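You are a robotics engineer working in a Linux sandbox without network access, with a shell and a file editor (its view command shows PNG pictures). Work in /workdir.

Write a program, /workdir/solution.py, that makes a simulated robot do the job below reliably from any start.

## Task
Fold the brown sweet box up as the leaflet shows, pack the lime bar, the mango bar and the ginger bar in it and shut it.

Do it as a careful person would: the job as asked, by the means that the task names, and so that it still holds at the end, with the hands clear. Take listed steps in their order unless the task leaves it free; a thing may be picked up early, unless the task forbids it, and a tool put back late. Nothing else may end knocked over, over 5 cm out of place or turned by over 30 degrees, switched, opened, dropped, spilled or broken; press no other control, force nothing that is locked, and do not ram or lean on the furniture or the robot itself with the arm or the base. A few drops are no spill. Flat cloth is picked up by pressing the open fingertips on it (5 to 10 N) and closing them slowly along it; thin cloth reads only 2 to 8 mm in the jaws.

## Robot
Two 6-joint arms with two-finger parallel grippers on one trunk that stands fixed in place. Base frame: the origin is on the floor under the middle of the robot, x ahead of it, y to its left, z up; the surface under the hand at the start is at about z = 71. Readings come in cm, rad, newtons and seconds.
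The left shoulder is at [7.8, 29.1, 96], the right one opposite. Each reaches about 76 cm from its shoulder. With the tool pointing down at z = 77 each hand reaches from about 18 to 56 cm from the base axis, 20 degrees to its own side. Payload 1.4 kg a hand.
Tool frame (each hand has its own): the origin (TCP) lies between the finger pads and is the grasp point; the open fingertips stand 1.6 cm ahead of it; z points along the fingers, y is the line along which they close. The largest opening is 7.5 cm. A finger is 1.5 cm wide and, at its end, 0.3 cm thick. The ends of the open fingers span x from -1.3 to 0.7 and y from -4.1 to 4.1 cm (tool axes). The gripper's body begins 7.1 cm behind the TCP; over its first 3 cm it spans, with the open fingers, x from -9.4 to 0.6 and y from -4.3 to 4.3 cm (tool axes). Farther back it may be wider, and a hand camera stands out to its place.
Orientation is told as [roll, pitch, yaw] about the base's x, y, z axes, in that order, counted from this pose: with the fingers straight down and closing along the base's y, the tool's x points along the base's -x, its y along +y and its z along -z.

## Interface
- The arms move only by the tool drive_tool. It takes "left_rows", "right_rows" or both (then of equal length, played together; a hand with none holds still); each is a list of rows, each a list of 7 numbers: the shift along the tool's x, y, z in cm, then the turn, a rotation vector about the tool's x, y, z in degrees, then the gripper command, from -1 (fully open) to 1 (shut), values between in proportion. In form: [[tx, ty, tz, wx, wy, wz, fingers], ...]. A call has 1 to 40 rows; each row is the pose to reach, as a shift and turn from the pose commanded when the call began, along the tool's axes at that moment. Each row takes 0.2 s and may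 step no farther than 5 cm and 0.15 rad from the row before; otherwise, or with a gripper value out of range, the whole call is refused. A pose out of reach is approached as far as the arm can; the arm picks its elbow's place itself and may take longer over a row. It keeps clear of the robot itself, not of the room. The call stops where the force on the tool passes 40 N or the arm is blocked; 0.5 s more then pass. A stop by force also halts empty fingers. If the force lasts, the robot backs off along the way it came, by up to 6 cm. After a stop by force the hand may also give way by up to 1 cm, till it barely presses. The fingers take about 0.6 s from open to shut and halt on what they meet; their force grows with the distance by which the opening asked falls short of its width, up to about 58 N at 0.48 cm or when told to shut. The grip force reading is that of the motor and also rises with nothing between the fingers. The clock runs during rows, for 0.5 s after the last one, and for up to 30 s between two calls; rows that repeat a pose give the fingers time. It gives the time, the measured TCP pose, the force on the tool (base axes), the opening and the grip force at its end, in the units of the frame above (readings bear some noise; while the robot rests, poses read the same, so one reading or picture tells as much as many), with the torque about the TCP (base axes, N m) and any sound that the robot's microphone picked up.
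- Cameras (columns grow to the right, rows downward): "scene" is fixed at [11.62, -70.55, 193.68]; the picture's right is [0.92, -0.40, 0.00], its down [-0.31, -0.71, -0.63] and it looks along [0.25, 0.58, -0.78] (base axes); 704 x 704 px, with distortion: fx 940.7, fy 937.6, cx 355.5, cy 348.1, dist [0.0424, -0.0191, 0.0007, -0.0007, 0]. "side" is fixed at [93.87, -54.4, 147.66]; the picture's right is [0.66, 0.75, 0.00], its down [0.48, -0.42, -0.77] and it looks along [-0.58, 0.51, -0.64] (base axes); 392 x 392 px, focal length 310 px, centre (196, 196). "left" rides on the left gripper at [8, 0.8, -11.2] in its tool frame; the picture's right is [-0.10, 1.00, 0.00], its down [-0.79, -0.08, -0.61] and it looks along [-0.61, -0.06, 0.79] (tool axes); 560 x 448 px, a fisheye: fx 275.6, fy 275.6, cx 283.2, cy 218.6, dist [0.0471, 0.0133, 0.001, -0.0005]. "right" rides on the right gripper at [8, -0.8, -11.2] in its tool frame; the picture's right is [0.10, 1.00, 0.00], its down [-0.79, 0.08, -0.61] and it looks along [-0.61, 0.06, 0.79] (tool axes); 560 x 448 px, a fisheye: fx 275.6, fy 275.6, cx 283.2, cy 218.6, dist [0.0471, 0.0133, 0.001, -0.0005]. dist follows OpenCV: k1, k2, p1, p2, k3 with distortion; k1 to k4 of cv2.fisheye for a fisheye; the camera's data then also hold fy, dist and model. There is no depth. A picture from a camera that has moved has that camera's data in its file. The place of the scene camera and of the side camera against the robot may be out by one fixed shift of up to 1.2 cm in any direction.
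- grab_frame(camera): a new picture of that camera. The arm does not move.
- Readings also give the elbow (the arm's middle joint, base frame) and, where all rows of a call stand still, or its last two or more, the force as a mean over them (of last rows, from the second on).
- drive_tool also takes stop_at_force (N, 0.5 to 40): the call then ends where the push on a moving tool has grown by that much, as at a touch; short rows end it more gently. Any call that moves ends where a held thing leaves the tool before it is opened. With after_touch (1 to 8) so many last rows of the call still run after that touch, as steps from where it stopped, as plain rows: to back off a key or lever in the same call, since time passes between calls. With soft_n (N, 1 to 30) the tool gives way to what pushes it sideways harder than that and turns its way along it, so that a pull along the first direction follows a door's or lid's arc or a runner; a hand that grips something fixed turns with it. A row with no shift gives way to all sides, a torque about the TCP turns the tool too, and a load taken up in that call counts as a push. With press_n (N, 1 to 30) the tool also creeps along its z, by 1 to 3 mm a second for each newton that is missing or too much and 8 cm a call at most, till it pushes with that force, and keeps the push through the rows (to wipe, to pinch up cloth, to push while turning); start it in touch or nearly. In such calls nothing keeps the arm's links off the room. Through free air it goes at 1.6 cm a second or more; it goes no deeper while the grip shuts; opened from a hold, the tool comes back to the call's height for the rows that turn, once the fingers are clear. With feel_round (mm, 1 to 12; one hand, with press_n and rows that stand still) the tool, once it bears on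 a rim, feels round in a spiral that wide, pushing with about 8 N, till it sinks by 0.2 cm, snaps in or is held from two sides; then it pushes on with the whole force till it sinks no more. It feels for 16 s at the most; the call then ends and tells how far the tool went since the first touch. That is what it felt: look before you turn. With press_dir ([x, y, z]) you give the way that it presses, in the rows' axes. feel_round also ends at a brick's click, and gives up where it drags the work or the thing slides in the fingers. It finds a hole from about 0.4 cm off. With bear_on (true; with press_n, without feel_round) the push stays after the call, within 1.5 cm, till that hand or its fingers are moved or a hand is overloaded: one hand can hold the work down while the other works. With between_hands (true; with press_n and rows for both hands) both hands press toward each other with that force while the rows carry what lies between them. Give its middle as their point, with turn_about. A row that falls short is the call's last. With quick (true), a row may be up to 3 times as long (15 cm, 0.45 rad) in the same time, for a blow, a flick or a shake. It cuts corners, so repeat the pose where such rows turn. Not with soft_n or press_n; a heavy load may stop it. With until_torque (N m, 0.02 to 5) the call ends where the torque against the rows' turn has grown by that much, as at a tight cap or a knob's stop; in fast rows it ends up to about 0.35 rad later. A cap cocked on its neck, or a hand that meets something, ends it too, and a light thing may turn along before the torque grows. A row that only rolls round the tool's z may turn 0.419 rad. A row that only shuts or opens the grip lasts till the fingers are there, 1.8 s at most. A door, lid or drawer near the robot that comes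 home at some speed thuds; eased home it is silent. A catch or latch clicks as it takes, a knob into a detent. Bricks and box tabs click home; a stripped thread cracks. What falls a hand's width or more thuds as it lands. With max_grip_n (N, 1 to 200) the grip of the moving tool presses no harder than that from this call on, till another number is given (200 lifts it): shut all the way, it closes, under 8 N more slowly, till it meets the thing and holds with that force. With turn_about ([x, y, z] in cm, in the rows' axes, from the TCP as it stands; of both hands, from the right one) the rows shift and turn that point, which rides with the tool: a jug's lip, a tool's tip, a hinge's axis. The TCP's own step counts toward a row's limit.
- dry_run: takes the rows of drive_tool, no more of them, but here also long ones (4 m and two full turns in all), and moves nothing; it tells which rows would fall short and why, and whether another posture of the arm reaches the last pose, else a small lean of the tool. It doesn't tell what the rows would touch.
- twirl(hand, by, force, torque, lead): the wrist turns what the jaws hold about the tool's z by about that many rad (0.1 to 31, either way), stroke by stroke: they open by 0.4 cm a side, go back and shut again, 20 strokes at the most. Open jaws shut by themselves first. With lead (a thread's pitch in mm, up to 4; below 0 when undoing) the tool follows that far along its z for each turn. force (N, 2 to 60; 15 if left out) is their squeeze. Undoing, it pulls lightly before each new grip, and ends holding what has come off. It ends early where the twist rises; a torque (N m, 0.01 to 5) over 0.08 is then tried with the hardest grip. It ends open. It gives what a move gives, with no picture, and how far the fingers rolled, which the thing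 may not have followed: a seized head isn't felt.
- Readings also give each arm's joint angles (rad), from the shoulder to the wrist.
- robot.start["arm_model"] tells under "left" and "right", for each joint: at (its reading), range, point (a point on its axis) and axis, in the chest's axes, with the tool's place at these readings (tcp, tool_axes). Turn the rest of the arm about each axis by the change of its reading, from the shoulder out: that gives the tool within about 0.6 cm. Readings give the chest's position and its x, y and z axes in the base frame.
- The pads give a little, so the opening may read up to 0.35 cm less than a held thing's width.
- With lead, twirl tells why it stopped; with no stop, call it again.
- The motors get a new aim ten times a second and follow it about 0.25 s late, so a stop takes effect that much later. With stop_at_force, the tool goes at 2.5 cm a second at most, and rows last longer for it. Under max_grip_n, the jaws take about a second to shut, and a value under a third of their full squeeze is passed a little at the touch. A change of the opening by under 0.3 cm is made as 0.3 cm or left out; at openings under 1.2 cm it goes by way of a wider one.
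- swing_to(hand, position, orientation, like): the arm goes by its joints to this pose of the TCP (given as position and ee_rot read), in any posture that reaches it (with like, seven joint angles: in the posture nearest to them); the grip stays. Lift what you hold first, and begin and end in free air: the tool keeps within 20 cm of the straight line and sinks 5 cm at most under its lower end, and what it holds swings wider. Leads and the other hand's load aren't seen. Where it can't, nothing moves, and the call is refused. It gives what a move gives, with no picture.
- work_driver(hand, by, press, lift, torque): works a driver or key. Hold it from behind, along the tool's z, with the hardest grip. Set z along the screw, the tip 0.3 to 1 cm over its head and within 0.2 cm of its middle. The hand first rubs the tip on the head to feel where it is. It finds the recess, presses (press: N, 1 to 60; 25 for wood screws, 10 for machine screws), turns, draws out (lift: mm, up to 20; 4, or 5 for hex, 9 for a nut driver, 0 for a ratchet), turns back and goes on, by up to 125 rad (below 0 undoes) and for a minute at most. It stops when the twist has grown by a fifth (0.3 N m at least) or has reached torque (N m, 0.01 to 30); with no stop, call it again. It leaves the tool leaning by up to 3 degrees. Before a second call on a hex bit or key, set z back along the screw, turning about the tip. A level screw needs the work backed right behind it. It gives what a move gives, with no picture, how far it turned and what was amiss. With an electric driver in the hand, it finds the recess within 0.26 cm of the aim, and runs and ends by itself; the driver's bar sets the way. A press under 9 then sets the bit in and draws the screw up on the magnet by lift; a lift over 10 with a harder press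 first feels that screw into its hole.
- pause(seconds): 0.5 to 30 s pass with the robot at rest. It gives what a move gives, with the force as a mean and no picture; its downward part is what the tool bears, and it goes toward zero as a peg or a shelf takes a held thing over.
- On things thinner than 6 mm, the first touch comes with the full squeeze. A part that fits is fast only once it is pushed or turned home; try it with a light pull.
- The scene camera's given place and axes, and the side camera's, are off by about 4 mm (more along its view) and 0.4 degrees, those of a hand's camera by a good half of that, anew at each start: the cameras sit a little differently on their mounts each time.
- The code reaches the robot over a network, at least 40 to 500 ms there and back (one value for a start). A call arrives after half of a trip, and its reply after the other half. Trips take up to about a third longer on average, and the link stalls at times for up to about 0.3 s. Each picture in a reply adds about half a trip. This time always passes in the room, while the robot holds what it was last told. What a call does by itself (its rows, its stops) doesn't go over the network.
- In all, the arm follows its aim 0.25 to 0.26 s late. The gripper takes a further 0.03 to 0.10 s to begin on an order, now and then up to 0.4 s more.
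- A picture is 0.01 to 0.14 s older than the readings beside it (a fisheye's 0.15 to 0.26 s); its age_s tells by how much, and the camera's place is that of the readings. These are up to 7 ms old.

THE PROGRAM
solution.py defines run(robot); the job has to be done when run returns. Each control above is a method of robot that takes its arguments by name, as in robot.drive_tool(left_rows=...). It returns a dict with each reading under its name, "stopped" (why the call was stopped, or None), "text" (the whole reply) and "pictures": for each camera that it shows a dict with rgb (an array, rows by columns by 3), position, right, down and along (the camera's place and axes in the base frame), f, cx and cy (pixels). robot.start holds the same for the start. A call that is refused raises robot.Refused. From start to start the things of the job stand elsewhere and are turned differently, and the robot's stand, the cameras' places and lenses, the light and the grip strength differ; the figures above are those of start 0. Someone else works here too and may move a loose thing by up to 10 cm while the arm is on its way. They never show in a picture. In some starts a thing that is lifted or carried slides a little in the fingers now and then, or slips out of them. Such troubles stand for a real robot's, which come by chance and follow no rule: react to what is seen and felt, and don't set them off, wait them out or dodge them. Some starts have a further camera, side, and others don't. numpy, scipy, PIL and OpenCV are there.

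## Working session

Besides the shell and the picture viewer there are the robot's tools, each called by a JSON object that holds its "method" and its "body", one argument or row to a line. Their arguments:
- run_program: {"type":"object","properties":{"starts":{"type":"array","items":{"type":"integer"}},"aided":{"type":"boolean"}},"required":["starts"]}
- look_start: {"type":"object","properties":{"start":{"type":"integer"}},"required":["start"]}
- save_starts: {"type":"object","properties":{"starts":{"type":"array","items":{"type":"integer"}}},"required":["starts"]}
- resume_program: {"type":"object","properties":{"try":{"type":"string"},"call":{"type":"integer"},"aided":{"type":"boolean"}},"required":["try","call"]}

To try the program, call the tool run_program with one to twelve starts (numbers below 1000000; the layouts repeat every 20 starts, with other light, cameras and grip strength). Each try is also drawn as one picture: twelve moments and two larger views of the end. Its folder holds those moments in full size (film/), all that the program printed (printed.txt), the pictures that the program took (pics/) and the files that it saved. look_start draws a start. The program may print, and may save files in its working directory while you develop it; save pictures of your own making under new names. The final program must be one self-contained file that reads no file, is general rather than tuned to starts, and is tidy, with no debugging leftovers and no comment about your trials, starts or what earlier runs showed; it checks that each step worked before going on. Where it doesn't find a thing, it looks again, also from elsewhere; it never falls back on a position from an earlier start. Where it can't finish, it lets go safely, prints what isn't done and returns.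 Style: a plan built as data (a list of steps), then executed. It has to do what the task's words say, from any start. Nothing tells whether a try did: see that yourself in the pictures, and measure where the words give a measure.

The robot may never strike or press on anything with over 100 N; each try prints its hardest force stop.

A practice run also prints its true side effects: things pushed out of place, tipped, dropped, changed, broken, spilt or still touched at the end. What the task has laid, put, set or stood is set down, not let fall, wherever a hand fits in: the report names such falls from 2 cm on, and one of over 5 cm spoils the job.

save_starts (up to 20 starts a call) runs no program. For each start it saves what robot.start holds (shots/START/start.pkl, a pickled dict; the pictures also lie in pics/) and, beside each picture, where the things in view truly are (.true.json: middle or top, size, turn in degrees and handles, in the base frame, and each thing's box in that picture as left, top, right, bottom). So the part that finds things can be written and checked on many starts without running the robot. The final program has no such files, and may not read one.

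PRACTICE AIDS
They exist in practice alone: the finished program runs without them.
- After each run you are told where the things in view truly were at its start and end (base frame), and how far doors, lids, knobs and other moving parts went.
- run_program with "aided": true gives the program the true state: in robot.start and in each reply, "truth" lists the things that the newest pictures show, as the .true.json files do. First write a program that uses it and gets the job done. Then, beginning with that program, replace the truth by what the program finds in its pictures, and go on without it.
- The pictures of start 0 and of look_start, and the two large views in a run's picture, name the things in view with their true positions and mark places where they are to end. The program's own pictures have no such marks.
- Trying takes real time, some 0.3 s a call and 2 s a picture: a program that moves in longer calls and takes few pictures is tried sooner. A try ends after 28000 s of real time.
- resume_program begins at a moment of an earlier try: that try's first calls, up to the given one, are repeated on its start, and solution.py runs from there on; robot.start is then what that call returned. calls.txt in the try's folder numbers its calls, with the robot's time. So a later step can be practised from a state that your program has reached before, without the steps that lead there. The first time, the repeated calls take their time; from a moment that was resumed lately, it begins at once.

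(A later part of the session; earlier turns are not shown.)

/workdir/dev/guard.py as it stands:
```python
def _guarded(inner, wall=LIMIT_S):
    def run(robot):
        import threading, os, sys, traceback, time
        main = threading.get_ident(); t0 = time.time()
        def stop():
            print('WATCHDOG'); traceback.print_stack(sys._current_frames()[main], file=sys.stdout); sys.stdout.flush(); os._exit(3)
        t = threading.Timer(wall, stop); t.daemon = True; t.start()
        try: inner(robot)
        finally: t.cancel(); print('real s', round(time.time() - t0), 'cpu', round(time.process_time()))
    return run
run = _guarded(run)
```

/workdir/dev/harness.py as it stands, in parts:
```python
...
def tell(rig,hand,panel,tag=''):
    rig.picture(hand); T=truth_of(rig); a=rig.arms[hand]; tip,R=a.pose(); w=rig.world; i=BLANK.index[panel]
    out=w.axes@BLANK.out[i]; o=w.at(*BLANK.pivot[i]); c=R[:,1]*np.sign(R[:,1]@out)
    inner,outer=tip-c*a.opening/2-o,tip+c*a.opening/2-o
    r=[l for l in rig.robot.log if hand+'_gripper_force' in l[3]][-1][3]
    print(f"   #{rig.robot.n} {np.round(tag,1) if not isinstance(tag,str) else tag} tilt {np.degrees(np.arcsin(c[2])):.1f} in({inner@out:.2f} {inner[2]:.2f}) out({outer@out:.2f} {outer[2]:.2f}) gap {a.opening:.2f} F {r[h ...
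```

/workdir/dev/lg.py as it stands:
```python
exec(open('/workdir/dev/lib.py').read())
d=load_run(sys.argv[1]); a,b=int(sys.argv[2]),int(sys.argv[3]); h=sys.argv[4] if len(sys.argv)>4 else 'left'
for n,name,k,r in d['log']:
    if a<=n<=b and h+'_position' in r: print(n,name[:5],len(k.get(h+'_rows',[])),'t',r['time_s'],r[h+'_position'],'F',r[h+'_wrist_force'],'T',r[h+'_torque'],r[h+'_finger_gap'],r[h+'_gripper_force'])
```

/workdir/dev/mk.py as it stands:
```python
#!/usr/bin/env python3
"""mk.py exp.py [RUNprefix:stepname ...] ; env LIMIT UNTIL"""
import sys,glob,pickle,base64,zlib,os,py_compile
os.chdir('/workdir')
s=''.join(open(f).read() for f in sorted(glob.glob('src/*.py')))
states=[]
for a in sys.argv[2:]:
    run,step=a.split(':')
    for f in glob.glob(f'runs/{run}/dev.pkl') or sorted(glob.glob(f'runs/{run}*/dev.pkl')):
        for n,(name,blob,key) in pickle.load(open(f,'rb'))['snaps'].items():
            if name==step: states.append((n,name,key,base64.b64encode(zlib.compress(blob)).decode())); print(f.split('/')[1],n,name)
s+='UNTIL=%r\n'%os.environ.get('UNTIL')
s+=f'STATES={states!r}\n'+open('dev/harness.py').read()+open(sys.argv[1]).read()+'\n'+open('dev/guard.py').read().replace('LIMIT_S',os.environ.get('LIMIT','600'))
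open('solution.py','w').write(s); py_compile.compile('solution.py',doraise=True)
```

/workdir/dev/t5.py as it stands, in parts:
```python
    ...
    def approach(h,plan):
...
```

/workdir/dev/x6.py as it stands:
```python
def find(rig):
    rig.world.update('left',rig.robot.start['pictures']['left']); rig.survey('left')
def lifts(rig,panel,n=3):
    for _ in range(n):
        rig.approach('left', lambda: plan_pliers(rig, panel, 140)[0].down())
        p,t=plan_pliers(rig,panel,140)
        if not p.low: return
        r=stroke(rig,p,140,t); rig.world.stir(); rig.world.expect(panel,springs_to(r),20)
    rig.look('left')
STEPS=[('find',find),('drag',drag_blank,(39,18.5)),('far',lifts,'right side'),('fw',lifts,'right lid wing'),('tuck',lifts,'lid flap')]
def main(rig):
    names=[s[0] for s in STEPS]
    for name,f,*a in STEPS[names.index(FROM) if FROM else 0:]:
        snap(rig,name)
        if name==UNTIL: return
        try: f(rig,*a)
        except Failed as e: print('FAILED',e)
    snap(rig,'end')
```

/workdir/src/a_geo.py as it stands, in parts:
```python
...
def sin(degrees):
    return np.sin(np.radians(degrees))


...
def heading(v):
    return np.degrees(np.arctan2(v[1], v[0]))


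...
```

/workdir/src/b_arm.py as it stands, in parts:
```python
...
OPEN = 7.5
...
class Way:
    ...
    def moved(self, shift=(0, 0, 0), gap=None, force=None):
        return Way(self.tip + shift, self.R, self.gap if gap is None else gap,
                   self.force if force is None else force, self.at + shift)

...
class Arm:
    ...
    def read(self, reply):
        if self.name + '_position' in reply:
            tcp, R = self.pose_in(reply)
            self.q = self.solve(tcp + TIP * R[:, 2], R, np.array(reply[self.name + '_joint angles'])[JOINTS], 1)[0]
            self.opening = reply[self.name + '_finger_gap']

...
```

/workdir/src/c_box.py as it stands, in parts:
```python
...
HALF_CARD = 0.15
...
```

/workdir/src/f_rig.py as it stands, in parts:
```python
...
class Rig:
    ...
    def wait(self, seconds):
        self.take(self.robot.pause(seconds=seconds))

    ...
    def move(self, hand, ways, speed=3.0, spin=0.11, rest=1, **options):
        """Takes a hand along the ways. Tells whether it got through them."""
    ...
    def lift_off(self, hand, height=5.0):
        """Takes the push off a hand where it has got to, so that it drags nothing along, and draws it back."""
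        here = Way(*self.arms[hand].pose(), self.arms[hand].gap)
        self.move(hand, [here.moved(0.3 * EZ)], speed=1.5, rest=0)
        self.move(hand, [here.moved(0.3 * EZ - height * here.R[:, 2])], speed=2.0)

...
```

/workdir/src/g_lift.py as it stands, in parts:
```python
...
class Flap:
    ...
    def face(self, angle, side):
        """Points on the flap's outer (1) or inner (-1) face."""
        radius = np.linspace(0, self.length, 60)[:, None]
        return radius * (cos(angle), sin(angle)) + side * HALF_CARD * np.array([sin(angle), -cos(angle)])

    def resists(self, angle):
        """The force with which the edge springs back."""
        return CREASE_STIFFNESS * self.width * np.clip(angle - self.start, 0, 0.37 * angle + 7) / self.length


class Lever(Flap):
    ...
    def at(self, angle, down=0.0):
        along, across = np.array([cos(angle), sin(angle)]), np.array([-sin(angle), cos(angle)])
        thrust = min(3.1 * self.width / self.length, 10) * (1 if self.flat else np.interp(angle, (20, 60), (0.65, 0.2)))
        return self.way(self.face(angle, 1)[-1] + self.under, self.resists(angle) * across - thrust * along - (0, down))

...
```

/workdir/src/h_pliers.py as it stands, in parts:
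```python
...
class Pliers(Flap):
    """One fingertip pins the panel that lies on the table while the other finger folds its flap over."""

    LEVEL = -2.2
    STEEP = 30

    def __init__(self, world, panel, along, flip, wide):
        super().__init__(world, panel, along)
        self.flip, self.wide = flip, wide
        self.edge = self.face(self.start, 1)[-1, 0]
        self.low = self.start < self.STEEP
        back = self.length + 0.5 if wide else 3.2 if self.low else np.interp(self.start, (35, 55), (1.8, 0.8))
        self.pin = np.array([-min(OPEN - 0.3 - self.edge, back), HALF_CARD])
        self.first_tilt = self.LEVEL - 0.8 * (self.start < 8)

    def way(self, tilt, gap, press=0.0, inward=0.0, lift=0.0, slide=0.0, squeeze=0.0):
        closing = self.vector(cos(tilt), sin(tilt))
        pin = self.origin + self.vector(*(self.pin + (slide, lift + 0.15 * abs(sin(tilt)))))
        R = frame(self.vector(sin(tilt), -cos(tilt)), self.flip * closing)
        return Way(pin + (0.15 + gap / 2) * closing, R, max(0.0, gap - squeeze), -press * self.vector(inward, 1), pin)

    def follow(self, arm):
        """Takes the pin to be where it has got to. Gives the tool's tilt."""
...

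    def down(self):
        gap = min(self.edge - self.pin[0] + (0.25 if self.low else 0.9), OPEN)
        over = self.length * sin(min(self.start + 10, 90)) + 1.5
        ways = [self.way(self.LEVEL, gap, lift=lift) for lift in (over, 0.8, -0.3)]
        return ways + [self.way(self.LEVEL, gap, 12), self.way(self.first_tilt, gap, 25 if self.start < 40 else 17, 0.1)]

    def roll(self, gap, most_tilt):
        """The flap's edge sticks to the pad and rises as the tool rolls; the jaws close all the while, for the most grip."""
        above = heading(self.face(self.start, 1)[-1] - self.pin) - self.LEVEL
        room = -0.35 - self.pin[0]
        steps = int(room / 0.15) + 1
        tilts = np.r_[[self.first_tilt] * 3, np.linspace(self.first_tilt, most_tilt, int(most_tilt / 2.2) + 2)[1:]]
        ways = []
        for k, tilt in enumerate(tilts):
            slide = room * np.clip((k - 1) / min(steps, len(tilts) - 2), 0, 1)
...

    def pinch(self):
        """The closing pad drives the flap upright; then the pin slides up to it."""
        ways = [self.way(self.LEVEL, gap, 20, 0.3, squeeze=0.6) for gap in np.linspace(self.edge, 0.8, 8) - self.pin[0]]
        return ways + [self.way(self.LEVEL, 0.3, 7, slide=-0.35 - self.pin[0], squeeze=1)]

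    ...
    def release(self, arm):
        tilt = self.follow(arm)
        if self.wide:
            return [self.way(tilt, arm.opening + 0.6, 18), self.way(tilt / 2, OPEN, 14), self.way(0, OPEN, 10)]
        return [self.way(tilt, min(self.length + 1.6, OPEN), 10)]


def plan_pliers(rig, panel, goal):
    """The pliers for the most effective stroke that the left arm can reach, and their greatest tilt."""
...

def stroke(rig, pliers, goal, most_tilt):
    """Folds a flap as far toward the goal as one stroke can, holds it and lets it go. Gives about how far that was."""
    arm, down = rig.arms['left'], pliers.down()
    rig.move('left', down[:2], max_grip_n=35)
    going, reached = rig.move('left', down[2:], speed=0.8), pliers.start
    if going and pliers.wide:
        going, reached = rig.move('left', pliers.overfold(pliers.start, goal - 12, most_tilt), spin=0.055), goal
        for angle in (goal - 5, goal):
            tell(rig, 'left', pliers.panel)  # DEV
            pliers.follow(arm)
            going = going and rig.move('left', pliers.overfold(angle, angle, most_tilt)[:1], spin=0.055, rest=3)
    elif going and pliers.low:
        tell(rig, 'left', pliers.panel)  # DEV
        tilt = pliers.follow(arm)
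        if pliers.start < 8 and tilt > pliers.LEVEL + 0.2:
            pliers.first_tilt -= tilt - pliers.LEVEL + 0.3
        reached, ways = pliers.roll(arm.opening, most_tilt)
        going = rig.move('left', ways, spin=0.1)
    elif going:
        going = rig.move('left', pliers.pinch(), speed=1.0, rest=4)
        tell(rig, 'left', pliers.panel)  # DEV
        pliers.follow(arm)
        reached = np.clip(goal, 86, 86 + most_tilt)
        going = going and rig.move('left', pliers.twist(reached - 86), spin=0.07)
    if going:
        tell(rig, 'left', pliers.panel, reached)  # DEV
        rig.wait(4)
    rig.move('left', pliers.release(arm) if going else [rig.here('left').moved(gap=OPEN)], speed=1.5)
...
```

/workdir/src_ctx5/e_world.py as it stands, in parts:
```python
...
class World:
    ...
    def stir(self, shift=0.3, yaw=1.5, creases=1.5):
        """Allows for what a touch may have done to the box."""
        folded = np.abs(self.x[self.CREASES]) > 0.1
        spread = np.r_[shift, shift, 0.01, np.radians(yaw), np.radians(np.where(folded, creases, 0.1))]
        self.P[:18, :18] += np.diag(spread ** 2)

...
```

```bash
cd /workdir && for r in runs/037*; do echo $r; cat $r/out.txt | cut -c1-150; done
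```

```text
runs/037_start1
== find @1 t=1.1
  #1 l WIDE 0.95/173 box 46.9 17.6 -8 err(-1.6 -0.8 -0.6 -2 t0)
  #3 l 0.97/211 box 46.8 17.9 -6 err(-1.7 -0.5 -0.4 -0 t0)
== drag @4 t=5.2
  #6 l 0.94/151 box 46.4 17.9 -7 err(-2.1 -0.5 -0.1 -1 t0)
  #14 l 0.95/142 box 40.5 18.2 -10 err(-2.1 -0.5 -0.1 -0 t0)
  #22 l 0.93/130 box 39.0 18.6 -11 err(-2.1 -0.5 -0.0 -1 t0)
== far @23 t=32.9
  #25 l 0.87/67 box 39.4 18.3 -12 err(-1.7 -0.8 -0.1 -2 t0)
   #28  tilt -2.5 in(-2.15 -0.03) out(5.20 -0.36) gap 7.35 F 0.0 flap 0.0
   #30 35.0 tilt 31.0 in(-1.20 0.25) out(2.78 2.64) gap 4.64 F 0.0 flap 0.3
  #36 l 0.92/75 box 39.4 18.5 -12 err(-1.5 -0.6 -0.1 -1 t0)
   #39  tilt -2.7 in(-2.17 -0.03) out(5.22 -0.37) gap 7.39 F 0.0 flap 0.3
   #41 35.1 tilt 30.9 in(-1.09 0.28) out(2.92 2.69) gap 4.68 F 0.1 flap 0.1
  #47 l 0.91/75 box 38.9 18.6 -12 err(-1.5 -0.5 -0.1 -1 t0)
   #50  tilt -2.7 in(-2.15 0.01) out(5.06 -0.34) gap 7.22 F 0.1 flap 0.1
   #52 35.1 tilt 31.0 in(-1.02 0.31) out(2.80 2.60) gap 4.45 F 0.0 flap 0.0
  #57 l 0.92/73 box 38.5 18.4 -12 err(-1.4 -0.8 0.4 -0 t0)
== fw @58 t=102.7
  #60 l 0.90/91 box 38.1 18.5 -12 err(-1.8 -0.7 0.4 0 t0)
   #63  tilt -2.2 in(-2.88 -0.35) out(4.51 -0.64) gap 7.39 F 0.0 flap 0.0
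   #65 35.5 tilt 29.8 in(-1.65 -0.06) out(1.56 1.78) gap 3.70 F 0.0 flap 0.2
  #71 l 0.88/100 box 37.7 18.3 -12 err(-1.9 -0.7 0.4 -1 t0) rlw -3/0
   #74  tilt -2.3 in(-2.92 -0.34) out(4.32 -0.63) gap 7.25 F 0.1 flap 0.2
   #76 35.5 tilt 29.9 in(-1.62 -0.10) out(1.71 1.82) gap 3.84 F 0.0 flap 0.0
  #82 l 0.86/101 box 37.3 18.2 -11 err(-2.0 -0.7 0.4 -0 t0) rlw -4/0
   #85  tilt -2.4 in(-2.78 -0.31) out(4.48 -0.61) gap 7.27 F 0.0 flap 0.0
   #87 35.4 tilt 29.8 in(-1.60 -0.12) out(1.73 1.79) gap 3.84 F 0.1 flap 0.0
  #92 l 0.89/108 box 37.0 18.0 -10 err(-1.8 -0.7 0.2 -0 t0)
== tuck @93 t=170.4
  #95 l 0.88/77 box 36.9 18.0 -10 err(-1.9 -0.7 0.2 -0 t0)
   #98  tilt -1.9 in(-2.98 -0.24) out(4.20 -0.48) gap 7.18 F 0.0 flap 0.1
   #100 35.5 tilt 29.0 in(-1.65 -0.04) out(1.47 1.69) gap 3.57 F 0.0 flap 3.4
  #106 l 0.89/73 box 36.8 17.5 -10 err(-1.9 -0.7 0.2 -0 t0) lf 8~3/3
   #109  tilt -2.0 in(-3.06 -0.20) out(4.26 -0.45) gap 7.33 F 0.2 flap 3.4
   #111 40.3 tilt 29.3 in(-1.41 -0.07) out(1.95 1.82) gap 3.86 F 6.5 flap 34.3
  #117 l 0.89/65 box 36.6 16.4 -11 err(-2.0 -0.6 0.2 0 t0) lf 15~2/15
   #120  tilt -1.8 in(-3.07 -0.24) out(4.19 -0.46) gap 7.27 F 0.0 flap 15.0
   #122 44.3 tilt 29.5 in(-1.30 -0.09) out(1.99 1.77) gap 3.78 F 5.7 flap 51.5
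  #127 l 0.92/91 box 36.4 15.4 -11 err(-2.0 -0.8 0.1 -0 t0) lf 28~2/26
== end @128 t=236.9
runs/037_start16
== find @1 t=1.1
  #1 l WIDE 0.94/199 box 47.9 15.8 28 err(1.6 -0.6 0.2 -3 t0)
  #3 l 0.95/177 box 47.8 16.2 30 err(1.5 -0.2 0.4 -1 t0)
== drag @4 t=4.9
  #6 l 0.95/133 box 47.8 16.1 30 err(1.5 -0.3 0.2 -1 t0)
  #14 l 0.95/122 box 41.0 17.6 26 err(1.5 -0.4 0.1 -1 t0)
  #16 l 0.94/121 box 41.0 17.7 26 err(1.5 -0.3 0.1 -1 t0)
  #24 l 0.95/118 box 39.3 18.4 25 err(1.5 -0.2 0.2 -1 t0)
== far @25 t=34.1
  #27 l 0.93/90 box 39.4 18.5 25 err(1.6 -0.1 0.1 -1 t0)
   #30  tilt -2.4 in(-2.30 -0.17) out(5.08 -0.48) gap 7.38 F 0.1 flap 0.0
   #32 35.1 tilt 30.0 in(-1.35 -0.03) out(2.46 2.17) gap 4.40 F 0.1 flap 0.0
  #38 l 0.92/87 box 39.0 18.3 25 err(1.7 -0.2 0.1 -0 t0)
   #41  tilt -2.3 in(-2.33 -0.16) out(5.06 -0.47) gap 7.40 F 0.1 flap 0.0
   #43 35.1 tilt 30.3 in(-1.39 -0.07) out(2.62 2.28) gap 4.65 F 0.1 flap 0.1
  #49 l 0.92/87 box 38.6 18.1 24 err(1.7 -0.2 0.1 0 t0)
   #52  tilt -2.3 in(-2.33 -0.16) out(5.09 -0.46) gap 7.42 F 0.1 flap 0.1
   #54 35.1 tilt 30.2 in(-1.54 -0.05) out(2.48 2.29) gap 4.65 F 0.0 flap 0.0
  #59 l 0.94/95 box 37.8 17.8 24 err(1.3 -0.3 0.2 -0 t0)
== fw @60 t=100.1
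  #62 l 0.76/96 box 37.8 17.9 23 err(1.3 -0.2 -0.0 -1 t0)
   #65  tilt -2.3 in(-2.80 -0.04) out(4.41 -0.33) gap 7.22 F 0.1 flap 0.0
   #67 35.5 tilt 30.0 in(-1.68 -0.07) out(1.52 1.78) gap 3.70 F 0.1 flap 0.1
  #73 l 0.81/111 box 37.7 17.8 24 err(1.4 -0.2 -0.0 -1 t0)
   #76  tilt -2.5 in(-2.87 -0.05) out(4.35 -0.36) gap 7.22 F 0.1 flap 0.1
   #78 35.5 tilt 29.7 in(-1.74 -0.06) out(1.40 1.73) gap 3.62 F 0.0 flap 0.4
  #84 l 0.80/111 box 37.7 17.7 24 err(1.3 -0.2 -0.0 -1 t0)
   #87  tilt -2.4 in(-2.86 -0.06) out(4.33 -0.36) gap 7.20 F 0.0 flap 0.4
   #89 35.5 tilt 29.1 in(-1.98 -0.22) out(1.25 1.58) gap 3.70 F 0.0 flap 0.4
  #94 l 0.87/116 box 37.6 17.5 25 err(1.3 -0.3 -0.1 -1 t0)
== tuck @95 t=164.6
  #97 l 0.90/71 box 37.5 17.6 25 err(1.2 -0.2 -0.2 -1 t0)
   #99  heard=thud, thud
   #100  tilt 0.4 in(-2.07 -2.59) out(5.13 -2.54) gap 7.20 F 0.0 flap None
   #102 35.1 tilt 24.6 in(-2.95 -1.81) out(0.43 -0.26) gap 3.73 F 0.2 flap None
  #108 l NOT SEEN WIDE 0.01/4 box 37.5 17.6 25 err(21.0 -9.9 69.7 179 t170) lf 15~20
  #110 l NOT SEEN WIDE 0.08/122 box 37.5 17.6 25 err(21.0 -9.9 69.7 179 t170) lf 15~20
  #112 l NOT SEEN WIDE 0.03/64 box 37.5 17.6 25 err(21.0 -9.9 69.7 179 t170) lf 15~20
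  #114 l NOT SEEN WIDE 0.10/84 box 37.5 17.6 25 err(21.0 -9.9 69.7 179 t170) lf 15~20
  #116 l NOT SEEN WIDE 0.05/147 box 37.5 17.6 25 err(21.0 -9.9 69.7 179 t170) lf 15~20
FAILED the box is not to be seen
== end @117 t=208.6
```

```bash
cd /workdir
cat > dev/x7.py <<'E'
def probe(rig,panel,closing):
    arm=rig.arms['left']
    rig.approach('left', lambda: plan_pliers(rig, panel, 140)[0].down())
    p,t=plan_pliers(rig,panel,140); d=p.down()
    rig.move('left', d[:2], max_grip_n=35); rig.move('left', d[2:], speed=0.8); tell(rig,'left',panel,'pressed'); p.follow(arm)
    g=arm.gap
    for k in range(4):
        g-=0.32
        w=p.way(p.first_tilt,max(g,p.edge-p.pin[0]-0.15),25,0.2); w.gap=g
        rig.move('left',[w],rest=0); tell(rig,'left',panel,f'close {g:.2f}')
    rig.wait(2); tell(rig,'left',panel,'waited'); p.follow(arm)
    for tilt in (-2,-1,0,1.5,3,5,8,11):
        g-=closing*(tilt in (0,3,8))
        w=p.way(tilt,arm.opening,25,0.2); w.gap=g
        rig.move('left',[w],rest=0); tell(rig,'left',panel,f't{tilt} {g:.2f}')
    rig.move('left', p.release(arm), speed=1.5); rig.lift_off('left', 4); rig.world.stir()
def main(rig):
    probe(rig,'right side',0); probe(rig,'right side',0.32)
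E
LIMIT=400 dev/mk.py dev/x7.py 037_start1:far
```

```text
037_start1 23 far
```

{"method": "resume_program", "body": {
  "try": "037_start1",
  "call": 23,
  "aided": true
}}

```text
start 1: the program ran to its end; ended at 91 s after 68 calls; force stops 0; side effects: none; picture: runs/038_start1/film.png
truly, at the start (base frame, cm): brown sweet box middle [48.5, 18.4, 73.1], turned -6.0 degrees; lime bar middle [40.9, -11.4, 74.7], turned -91.0 degrees; brown sweet box inside top [48.5, 18.5, 73.3], turned -6.0 degrees; mango bar middle [48.9, -11.4, 74.7], turned -91.0 degrees; ginger bar middle [56.9, -11.5, 74.7], turned -91.0 degrees; brown sweet box left side middle [38.0, 19.6, 73.1], turned to -0.0 degrees (shut 90.0, open 0.0); brown sweet box left front ear middle [36.9, 9.9, 73.1], turned to -0.0 degrees (shut 90.0, open 0.0); brown sweet box left back ear middle [39.1, 29.0, 73.1], turned to 0.0 degrees (shut 90.0, open 0.0); sweets board middle [48.9, -11.4, 73.4], turned -91.0 degrees; brown sweet box front wall middle [47.4, 8.9, 73.1], turned to -0.0 degrees (shut 90.0, open 0.0); brown sweet box wall top middle [47.1, 6.2, 73.1], turned to -0.0 degrees (shut 90.0, open 0.0); brown sweet box back wall middle [49.5, 27.8, 73.1], turned to -0.0 degrees (shut 90.0, open 0.0); brown sweet box inner wall middle [46.8, 3.6, 73.1], turned to 0.0 degrees (shut 90.0, open 0.0); brown sweet box left lid wing middle [41.2, 38.2, 73.1], turned to 0.0 degrees (shut 90.0, open 0.0); brown sweet box right side middle [58.9, 17.2, 73.1], turned to -0.0 degrees (shut 90.0, open 0.0); brown sweet box lid middle [50.6, 36.8, 73.1], turned to 0.0 degrees (shut 90.0, open 0.0)
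truly, at the end (base frame, cm): brown sweet box middle [40.4, 19.2, 73.2], turned -11.0 degrees; lime bar middle [40.9, -11.4, 74.7], turned -91.0 degrees; brown sweet box inside top [40.5, 19.4, 73.3], turned -11.0 degrees; mango bar middle [48.9, -11.4, 74.7], turned -91.0 degrees; ginger bar middle [56.9, -11.5, 74.7], turned -91.0 degrees; brown sweet box right side middle [50.7, 17.1, 73.3], turned to 4.6 degrees (shut 90.0, open 0.0); brown sweet box right front ear middle [48.8, 7.6, 73.3], turned to 0.0 degrees (shut 90.0, open 0.0); brown sweet box right back ear middle [52.6, 26.4, 73.3], turned to 0.0 degrees (shut 90.0, open 0.0); brown sweet box front wall middle [38.6, 9.8, 73.2], turned to 0.1 degrees (shut 90.0, open 0.0); brown sweet box back wall middle [42.3, 28.5, 73.2], turned to 0.0 degrees (shut 90.0, open 0.0); brown sweet box wall top middle [38.0, 7.2, 73.2], turned to -0.0 degrees (shut 90.0, open 0.0); brown sweet box inner wall middle [37.5, 4.6, 73.2], turned to -0.0 degrees (shut 90.0, open 0.0); brown sweet box right lid wing middle [53.4, 35.8, 73.2], turned to 0.0 degrees (shut 90.0, open 0.0); brown sweet box left side middle [30.1, 21.3, 73.2], turned to 0.0 degrees (shut 90.0, open 0.0); brown sweet box lid middle [44.1, 37.4, 73.2], turned to -0.0 degrees (shut 90.0, open 0.0); brown sweet box left front ear middle [28.2, 11.7, 73.2], turned to 0.0 degrees (shut 90.0, open 0.0)
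truly, parts that move: brown sweet box left side turns from 90 (shut) to 0 (open) degrees: -0 at the start, -0 to -0 on the way, 0 at the end; brown sweet box left front ear turns from 90 (shut) to 0 (open) degrees: -0 at the start, -0 to -0 on the way, 0 at the end; brown sweet box left back ear turns from 90 (shut) to 0 (open) degrees: 0 at the start, 0 to 0 on the way, 0 at the end; brown sweet box front wall turns from 90 (shut) to 0 (open) degrees: -0 at the start, -0 to 0.1 on the way, 0.1 at the end; brown sweet box wall top turns from 90 (shut) to 0 (open) degrees: -0 at the start, -0 to -0 on the way, -0 at the end; brown sweet box back wall turns from 90 (shut) to 0 (open) degrees: -0 at the start, -0 to -0 on the way, 0 at the end; brown sweet box inner wall turns from 90 (shut) to 0 (open) degrees: 0 at the start, 0 to 0 on the way, -0 at the end; brown sweet box left lid wing turns from 90 (shut) to 0 (open) degrees: 0 at the start, 0 to 0 on the way, 0 at the end
real s 101 cpu 2
```

```bash
cd /workdir && for r in runs/038*; do cat $r/out.txt | cut -c1-150; done; python3 dev/lg.py 038 26 46
```

```text
resumed far 23 mismatch 0.04
  #25 l 0.87/67 box 39.4 18.3 -12 err(-1.7 -0.8 -0.0 -2 t0)
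   #28 pressed tilt -2.5 in(-2.20 -0.04) out(5.14 -0.36) gap 7.35 F 0.0 flap 0.0
   #30 close 7.13 tilt -2.8 in(-2.35 -0.12) out(5.01 -0.49) gap 7.37 F 0.0 flap 0.0
   #32 close 6.81 tilt -2.4 in(-1.95 -0.18) out(4.78 -0.46) gap 6.74 F 0.2 flap 0.0
   #34 close 6.49 tilt -2.4 in(-1.97 -0.20) out(4.70 -0.48) gap 6.68 F 12.5 flap 0.2
   #36 close 6.17 tilt -2.6 in(-1.79 -0.18) out(4.65 -0.48) gap 6.45 F 16.5 flap 0.2
   #38 waited tilt -2.6 in(-1.82 -0.18) out(4.62 -0.48) gap 6.45 F 15.6 flap 0.2
   #40 t-2 6.17 tilt -2.0 in(-1.85 -0.13) out(4.60 -0.35) gap 6.45 F 15.6 flap 1.1
   #42 t-1 6.17 tilt -1.1 in(-1.81 -0.11) out(4.61 -0.23) gap 6.43 F 15.6 flap 2.4
   #44 t0 6.17 tilt -0.0 in(-1.83 -0.12) out(4.60 -0.12) gap 6.43 F 15.5 flap 3.9
   #46 t1.5 6.17 tilt 1.3 in(-1.90 -0.08) out(4.53 0.06) gap 6.43 F 14.1 flap 5.9
   #48 t3 6.17 tilt 2.7 in(-1.86 -0.07) out(4.53 0.23) gap 6.40 F 13.6 flap 7.9
   #50 t5 6.17 tilt 4.8 in(-1.88 -0.04) out(4.48 0.49) gap 6.38 F 12.2 flap 10.7
   #52 t8 6.17 tilt 7.8 in(-1.85 0.00) out(4.45 0.86) gap 6.36 F 11.2 flap 14.9
   #54 t11 6.17 tilt 10.9 in(-1.80 0.06) out(4.41 1.26) gap 6.32 F 8.9 flap 19.1
  #59 l 0.86/74 box 39.5 18.5 -11 err(-1.5 -0.6 -0.1 -1 t0) rs -1/4
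   #62 pressed tilt -2.5 in(-2.13 -0.03) out(5.25 -0.35) gap 7.39 F 0.1 flap 4.2
   #64 close 7.13 tilt -2.5 in(-1.97 -0.19) out(5.10 -0.50) gap 7.08 F 0.0 flap 4.2
   #66 close 6.81 tilt -2.3 in(-1.88 -0.16) out(4.85 -0.43) gap 6.74 F 0.0 flap 4.2
   #68 close 6.49 tilt -2.4 in(-1.86 -0.20) out(4.70 -0.47) gap 6.57 F 8.8 flap 4.2
   #70 close 6.17 tilt -2.5 in(-1.89 -0.20) out(4.68 -0.48) gap 6.57 F 23.0 flap 4.2
   #72 waited tilt -2.5 in(-1.88 -0.20) out(4.67 -0.48) gap 6.55 F 22.4 flap 4.2
   #74 t-2 6.17 tilt -2.0 in(-1.74 -0.14) out(4.66 -0.36) gap 6.40 F 13.0 flap 5.0
   #76 t-1 6.17 tilt -0.6 in(-1.79 -0.13) out(4.61 -0.20) gap 6.40 F 13.0 flap 7.9
   #78 t0 5.85 tilt 0.0 in(-1.68 -0.09) out(4.49 -0.09) gap 6.17 F 15.7 flap 9.0
   #80 t1.5 5.85 tilt 1.7 in(-1.69 -0.08) out(4.46 0.10) gap 6.15 F 14.7 flap 11.2
   #82 t3 5.53 tilt 3.4 in(-1.47 -0.06) out(4.25 0.28) gap 5.73 F 10.5 flap 13.4
   #84 t5 5.53 tilt 5.7 in(-1.47 -0.01) out(4.23 0.55) gap 5.73 F 9.3 flap 16.4
   #86 t8 5.21 tilt 8.6 in(-1.29 0.01) out(3.96 0.81) gap 5.31 F 5.0 flap 17.7
   #88 t11 5.21 tilt 12.3 in(-1.28 0.08) out(3.89 1.20) gap 5.29 F 4.1 flap 21.8
26 drive 3 t 38.5 [50.82, 16.12, 75.84] F [1.1, 0.3, 0.2] T [-0.02, 0.02, 0.0] 7.39 0.0
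27 drive 15 t 42.1 [50.65, 15.84, 74.48] F [-4.5, 1.2, 24.3] T [-0.18, -0.61, -0.03] 7.35 0.0
29 drive 1 t 43.1 [50.32, 15.68, 74.33] F [0.6, 1.0, 23.3] T [-0.14, -0.71, -0.1] 7.37 0.0
31 drive 1 t 44.2 [50.41, 15.78, 74.33] F [2.0, -0.6, 23.7] T [0.24, 0.83, 0.04] 6.74 0.2
33 drive 1 t 45.7 [50.34, 15.69, 74.31] F [5.8, -2.3, 23.2] T [0.26, 0.85, 0.12] 6.68 12.5
35 drive 1 t 46.7 [50.41, 15.68, 74.31] F [4.2, -0.8, 23.4] T [0.23, 0.77, 0.13] 6.45 16.5
37 pause 0 t 49.5 [50.38, 15.66, 74.31] F [4.7, -1.4, 23.2] T [0.26, 0.84, 0.12] 6.45 15.6
39 drive 1 t 50.5 [50.31, 15.68, 74.43] F [3.1, 0.2, 22.3] T [0.18, 0.79, 0.06] 6.45 15.6
41 drive 1 t 51.5 [50.3, 15.69, 74.53] F [4.7, -0.5, 21.0] T [0.25, 0.84, 0.14] 6.43 15.6
43 drive 1 t 52.5 [50.24, 15.67, 74.62] F [5.6, -0.5, 21.9] T [0.22, 0.8, 0.08] 6.43 15.5
45 drive 1 t 53.4 [50.13, 15.73, 74.77] F [5.1, -1.6, 20.6] T [0.26, 0.82, 0.16] 6.43 14.1
```

```bash
cd /workdir
python3 - <<'E'
s=open('/workdir/src/h_pliers.py').read()
a=s.index("    LEVEL = -2.2"); b=s.index("    def way(self")
s=s[:a]+'''    STEEP = 30

    def __init__(self, world, panel, along, flip, wide):
        super().__init__(world, panel, along)
        self.flip, self.wide, self.low = flip, wide, self.start < self.STEEP
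        self.edge = self.face(self.start, 1)[-1, 0]
        back = self.length + 0.5 if wide else 0.6 if self.low else np.interp(self.start, (35, 55), (1.8, 0.8))
        self.pin = np.array([-min(OPEN - 0.6 - self.edge, back), HALF_CARD])
        self.level = -np.degrees(2 * HALF_CARD / (self.edge - self.pin[0])) if self.low else -2.2

'''+s[b:]
a=s.index("    def down(self"); b=s.index("    def pinch(self")
s=s[:a]+'''    def down(self):
        gap = min(self.edge - self.pin[0] + (0.35 if self.low else 0.9), OPEN)
        over = self.length * sin(min(self.start + 10, 90)) + 1.5
        ways = [self.way(self.level, gap, lift=lift) for lift in (over, 0.8, -0.3)]
        return ways + [self.way(self.level, gap, 12), self.way(self.level, gap, 25 if self.start < 40 else 17, 0.1)]

    def roll(self, arm, angle, gap):
        """The flap's edge sticks to the pad and rises to an angle as the tool rolls."""
        turned = np.subtract(*(heading(self.face(a, 1)[-1] - self.pin) for a in (angle, self.start)))
        tilt = self.level + turned - 0.7 * (angle < 1 or turned == 0 and self.start < 8)
        way = self.way(tilt, arm.opening, np.interp(tilt, (12, 30), (25, 20)), 0.2)
        return way.moved(gap=gap)

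'''+s[b:]
s=s.replace("self.LEVEL","self.level")
a=s.index("    elif going and pliers.low:"); b=s.index("    elif going:\n        going = rig.move('left', pliers.pinch()")
s=s[:a]+'''    elif going and pliers.low:
        going, reached = pry(rig, pliers, most_tilt)
'''+s[b:]
s=s.replace('''def stroke(rig''','''def pry(rig, pliers, most_tilt):
    """Grips a low flap by its edge and raises it while the grip lasts. Tells whether that went smoothly, and how far."""
    arm, angle = rig.arms['left'], pliers.start
    tell(rig, 'left', pliers.panel)  # DEV
    pliers.follow(arm)
    gap = pliers.edge - pliers.pin[0] - 0.15 - 0.22
    for _ in range(4):
        if not rig.move('left', [pliers.roll(arm, angle, gap)], rest=1):
            return False, angle
        tell(rig, 'left', pliers.panel)  # DEV
        pliers.follow(arm)
        if arm.grip > np.interp(angle, (4, 14), (10.5, 17)):
            break
        gap -= 0.31
    while angle < pliers.start + most_tilt and arm.grip * (0.37 + sin(pliers.start)) > pliers.resists(angle + 6):
        if not rig.move('left', [pliers.roll(arm, angle + step, arm.gap) for step in (1.5, 3, 4.5, 6)], rest=0):
            return False, angle
        angle += 6
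        tell(rig, 'left', pliers.panel, angle)  # DEV
    return True, angle


def stroke(rig''')
s=s.replace("angle < 1 or turned == 0 and self.start < 8","angle == self.start < 8")
open('/workdir/src/h_pliers.py','w').write(s)
s=open('/workdir/src/b_arm.py').read()
s=s.replace("self.opening = reply[self.name + '_finger_gap']","self.opening, self.grip = reply[self.name + '_finger_gap'], reply[self.name + '_gripper_force']")
open('/workdir/src/b_arm.py','w').write(s)
s=open('/workdir/dev/x6.py').read()
s=s.replace("('tuck',lifts,'lid flap')]","('tuck',lambda r:lifts(r,'lid flap') if r.world.at(0,24,0)[0]>37 else 0)]")
open('/workdir/dev/x6.py','w').write(s)
s=open('/workdir/dev/harness.py').read()
s=s.replace("""in({inner@out:.2f} {inner[2]:.2f}) out({outer@out:.2f} {outer[2]:.2f}) gap {a.opening:.2f} F {r[hand+'_gripper_force']} flap""","""in {inner@out:.2f} gap {a.opening:.2f} G {r[hand+'_gripper_force']} a""")
open('/workdir/dev/harness.py','w').write(s)
E
LIMIT=900 dev/mk.py dev/x6.py 037_start16:far 037_start1:far
```

```text
037_start16 25 far
037_start1 23 far
```

{"method": "resume_program", "body": {
  "try": "037_start16",
  "call": 25,
  "aided": true
}}

```text
start 16: the program ran to its end; ended at 210 s after 168 calls; force stops 0; side effects: none; picture: runs/039_start16/film.png
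truly, at the start (base frame, cm): brown sweet box middle [46.3, 16.4, 73.1], turned 31.0 degrees; lime bar middle [45.4, -12.5, 74.7], turned -88.0 degrees; brown sweet box inside top [46.2, 16.6, 73.3], turned 31.0 degrees; mango bar middle [53.4, -12.3, 74.7], turned -88.0 degrees; ginger bar middle [61.4, -12.0, 74.7], turned -88.0 degrees; brown sweet box left back ear middle [32.4, 19.2, 73.1], turned to 0.0 degrees (shut 90.0, open 0.0); brown sweet box left side middle [37.2, 11.1, 73.1], turned to 0.0 degrees (shut 90.0, open 0.0); brown sweet box back wall middle [41.4, 24.6, 73.1], turned to -0.0 degrees (shut 90.0, open 0.0); brown sweet box left lid wing middle [28.6, 27.8, 73.1], turned to 0.0 degrees (shut 90.0, open 0.0); wooden tray middle [28.0, -41.5, 74.1], turned 0.0 degrees; brown sweet box left front ear middle [42.2, 2.7, 73.1], turned to -0.0 degrees (shut 90.0, open 0.0); brown sweet box lid middle [36.9, 32.4, 73.1], turned to -0.0 degrees (shut 90.0, open 0.0); brown sweet box front wall middle [51.1, 8.2, 73.1], turned to -0.0 degrees (shut 90.0, open 0.0); brown sweet box wall top middle [52.5, 5.9, 73.1], turned to -0.0 degrees (shut 90.0, open 0.0); brown sweet box right back ear middle [50.5, 29.9, 73.1], turned to 0.0 degrees (shut 90.0, open 0.0); brown sweet box right side middle [55.3, 21.8, 73.1], turned to -0.0 degrees (shut 90.0, open 0.0)
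truly, at the end (base frame, cm): brown sweet box middle [36.6, 17.9, 73.2], turned 25.0 degrees; lime bar middle [45.4, -12.5, 74.7], turned -88.0 degrees; brown sweet box inside top [36.6, 18.1, 73.3], turned 25.0 degrees; mango bar middle [53.4, -12.3, 74.7], turned -88.0 degrees; ginger bar middle [61.4, -12.0, 74.7], turned -88.0 degrees; brown sweet box right lid wing middle [37.3, 38.9, 73.9], turned to 23.5 degrees (shut 90.0, open 0.0); brown sweet box lid middle [28.9, 34.8, 73.1], turned to 0.0 degrees (shut 90.0, open 0.0); brown sweet box right back ear middle [41.9, 30.8, 74.4], turned to 0.0 degrees (shut 90.0, open 0.0); brown sweet box lid flap middle [25.3, 42.5, 73.2], turned to 0.1 degrees (shut 90.0, open 0.0); brown sweet box back wall middle [32.7, 26.6, 73.2], turned to -0.0 degrees (shut 90.0, open 0.0); brown sweet box left lid wing middle [20.2, 31.1, 73.1], turned to -0.0 degrees (shut 90.0, open 0.0); brown sweet box right side middle [45.9, 22.2, 74.4], turned to 31.3 degrees (shut 90.0, open 0.0); brown sweet box left back ear middle [23.1, 22.2, 73.2], turned to 0.0 degrees (shut 90.0, open 0.0); wooden tray middle [28.0, -41.5, 74.1], turned 0.0 degrees; brown sweet box left side middle [27.1, 13.6, 73.2], turned to 0.0 degrees (shut 90.0, open 0.0); brown sweet box right front ear middle [49.9, 13.3, 74.4], turned to -0.0 degrees (shut 90.0, open 0.0)
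truly, parts that move: brown sweet box left back ear turns from 90 (shut) to 0 (open) degrees: 0 at the start, 0 to 0 on the way, 0 at the end; brown sweet box left side turns from 90 (shut) to 0 (open) degrees: 0 at the start, 0 to 0 on the way, 0 at the end; brown sweet box back wall turns from 90 (shut) to 0 (open) degrees: -0 at the start, -0.1 to -0 on the way, -0 at the end; brown sweet box left lid wing turns from 90 (shut) to 0 (open) degrees: 0 at the start, 0 to 0 on the way, -0 at the end; brown sweet box left front ear turns from 90 (shut) to 0 (open) degrees: -0 at the start, -0 to -0 on the way, 0 at the end; brown sweet box lid turns from 90 (shut) to 0 (open) degrees: -0 at the start, -0 to -0 on the way, 0 at the end; brown sweet box front wall turns from 90 (shut) to 0 (open) degrees: -0 at the start, -0 to 0.1 on the way, 0.1 at the end; brown sweet box wall top turns from 90 (shut) to 0 (open) degrees: -0 at the start, -0 to -0 on the way, -0 at the end
real s 267 cpu 5
```

```bash
cd /workdir && for r in runs/039*; do cat $r/out.txt | cut -c1-150; done
```

```text
resumed far 25 mismatch 0.03
== far @26 t=35.1
  #28 l 0.90/73 box 39.4 18.4 25 err(1.6 -0.2 0.1 -1 t0)
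   #31  tilt -3.0 in -0.61 gap 5.67 G 0.1 a 0.0
   #33  tilt -3.3 in -0.41 gap 5.10 G 0.5 a 0.0
   #35  tilt -3.3 in -0.32 gap 4.92 G 8.5 a 0.0
   #37  tilt -3.4 in -0.18 gap 4.72 G 10.6 a 0.1
   #39 6.0 tilt 2.2 in -0.12 gap 4.70 G 11.6 a 5.6
   #41 12.0 tilt 7.8 in -0.18 gap 4.67 G 9.9 a 11.5
   #43 18.0 tilt 13.3 in -0.12 gap 4.65 G 8.6 a 16.9
   #45 24.0 tilt 18.8 in -0.11 gap 4.62 G 7.6 a 22.5
   #46 24.0 tilt 18.8 in -0.11 gap 4.62 G 7.6 a 22.5
  #52 l 0.90/73 box 39.4 18.4 26 err(1.6 -0.2 0.1 -0 t0) rs 6/8
   #55  tilt -2.9 in -0.53 gap 5.67 G 0.0 a 7.5
   #57  tilt -3.4 in -0.28 gap 5.05 G 0.0 a 7.5
   #59  tilt -3.5 in -0.15 gap 4.78 G 0.8 a 7.4
   #61  tilt -3.4 in -0.03 gap 4.55 G 11.3 a 7.7
   #63  tilt -3.6 in 0.13 gap 4.38 G 14.8 a 7.6
   #65 12.1 tilt 2.4 in 0.16 gap 4.38 G 14.6 a 13.6
   #67 18.1 tilt 8.4 in 0.08 gap 4.38 G 14.3 a 19.6
   #69 24.1 tilt 14.1 in 0.08 gap 4.38 G 14.6 a 25.4
   #71 30.1 tilt 20.5 in 0.13 gap 4.35 G 13.9 a 31.7
   #73 36.1 tilt 26.5 in 0.13 gap 4.33 G 13.1 a 37.7
   #75 42.1 tilt 31.8 in -0.04 gap 4.28 G 9.0 a 42.9
   #76 42.1 tilt 31.8 in -0.04 gap 4.28 G 9.0 a 42.9
  #82 l 0.86/59 box 39.0 18.2 25 err(1.7 -0.2 0.1 0 t0) rs 20/20
   #85  tilt -3.1 in -0.44 gap 5.38 G 0.1 a 20.5
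   #87  tilt -3.4 in -0.33 gap 4.83 G 2.9 a 20.5
   #89  tilt -3.3 in -0.26 gap 4.47 G 2.7 a 21.1
   #91  tilt -3.2 in -0.13 gap 4.20 G 7.7 a 21.7
   #93  tilt -3.0 in 0.03 gap 4.00 G 17.5 a 22.8
   #95 26.3 tilt 2.4 in 0.03 gap 4.00 G 16.8 a 28.4
   #97 32.3 tilt 7.9 in -0.07 gap 4.00 G 16.6 a 34.1
   #99 38.3 tilt 13.7 in -0.01 gap 3.98 G 15.7 a 40.1
   #101 44.3 tilt 19.5 in -0.06 gap 3.98 G 15.4 a 46.2
   #103 50.3 tilt 25.5 in -0.04 gap 3.95 G 14.6 a 52.5
   #105 56.3 tilt 31.6 in -0.06 gap 3.92 G 13.2 a 58.8
   #106 56.3 tilt 31.6 in -0.06 gap 3.92 G 13.2 a 58.8
  #111 l 0.92/96 box 38.4 17.8 25 err(1.3 -0.5 0.0 0 t0) rs 30/31
== fw @112 t=126.0
  #114 l 0.85/92 box 38.5 17.9 25 err(1.4 -0.4 -0.1 -0 t0)
   #117  tilt -3.4 in -0.34 gap 4.85 G 0.1 a 0.0
   #119  tilt -4.8 in -0.20 gap 4.25 G 0.1 a 0.0
   #121  tilt -4.1 in 0.19 gap 3.77 G 2.6 a 0.1
   #123  tilt -4.4 in 0.31 gap 3.60 G 7.6 a 0.1
   #125  tilt -4.4 in 0.55 gap 3.30 G 12.8 a 0.3
   #127 6.0 tilt 2.8 in 0.54 gap 3.30 G 12.8 a 7.4
   #129 12.0 tilt 9.2 in 0.53 gap 3.30 G 12.6 a 12.9
   #131 18.0 tilt 16.2 in 0.54 gap 3.02 G 0.0 a 0.0
   #132 18.0 tilt 16.2 in 0.54 gap 3.02 G 0.0 a 0.0
  #138 l 0.84/93 box 38.4 17.8 25 err(1.4 -0.3 -0.1 -0 t0)
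   #141  tilt -3.3 in -0.44 gap 4.85 G 0.1 a 0.0
   #143  tilt -4.4 in -0.35 gap 4.25 G 0.0 a 0.0
   #145  tilt -4.0 in -0.03 gap 3.85 G 0.5 a 0.2
   #147  tilt -4.3 in 0.02 gap 3.75 G 10.8 a 0.1
   #149 6.0 tilt 1.8 in 0.00 gap 3.73 G 10.3 a 6.1
   #151 12.0 tilt 7.6 in 0.01 gap 3.73 G 9.5 a 11.8
   #153 18.0 tilt 13.9 in 0.01 gap 3.70 G 8.7 a 18.1
   #155 24.0 tilt 19.3 in -0.02 gap 3.67 G 7.0 a 23.3
   #156 24.0 tilt 19.3 in -0.02 gap 3.67 G 7.0 a 23.3
  #162 l 0.82/89 box 38.2 17.7 25 err(1.3 -0.3 -0.1 -0 t0) rlw 3~7/8
   #165  tilt -3.6 in -0.41 gap 4.85 G 0.0 a 8.1
   #167  tilt -4.5 in -0.13 gap 4.12 G 0.1 a 8.1
   #169  tilt -4.2 in 0.09 gap 3.83 G 0.5 a 8.2
   #171  tilt -4.5 in 0.22 gap 3.67 G 9.4 a 8.2
   #173  tilt -4.4 in 0.43 gap 3.48 G 18.0 a 8.6
   #175 8.7 tilt 2.5 in 0.41 gap 3.48 G 18.6 a 15.5
   #177 14.7 tilt 9.0 in 0.37 gap 3.48 G 17.7 a 21.8
   #179 20.7 tilt 15.2 in 0.34 gap 3.48 G 17.4 a 28.1
   #181 26.7 tilt 21.9 in 0.30 gap 3.48 G 17.7 a 34.7
   #183 32.7 tilt 27.9 in 0.14 gap 3.40 G 13.4 a 41.0
   #185 38.7 tilt 34.3 in 0.06 gap 3.40 G 12.8 a 47.3
   #186 38.7 tilt 34.3 in 0.06 gap 3.40 G 12.8 a 47.3
  #191 l 0.89/103 box 38.0 17.5 24 err(1.4 -0.4 -0.2 -1 t0) rlw 21/24
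== tuck @192 t=208.9
== end @193 t=210.0
```

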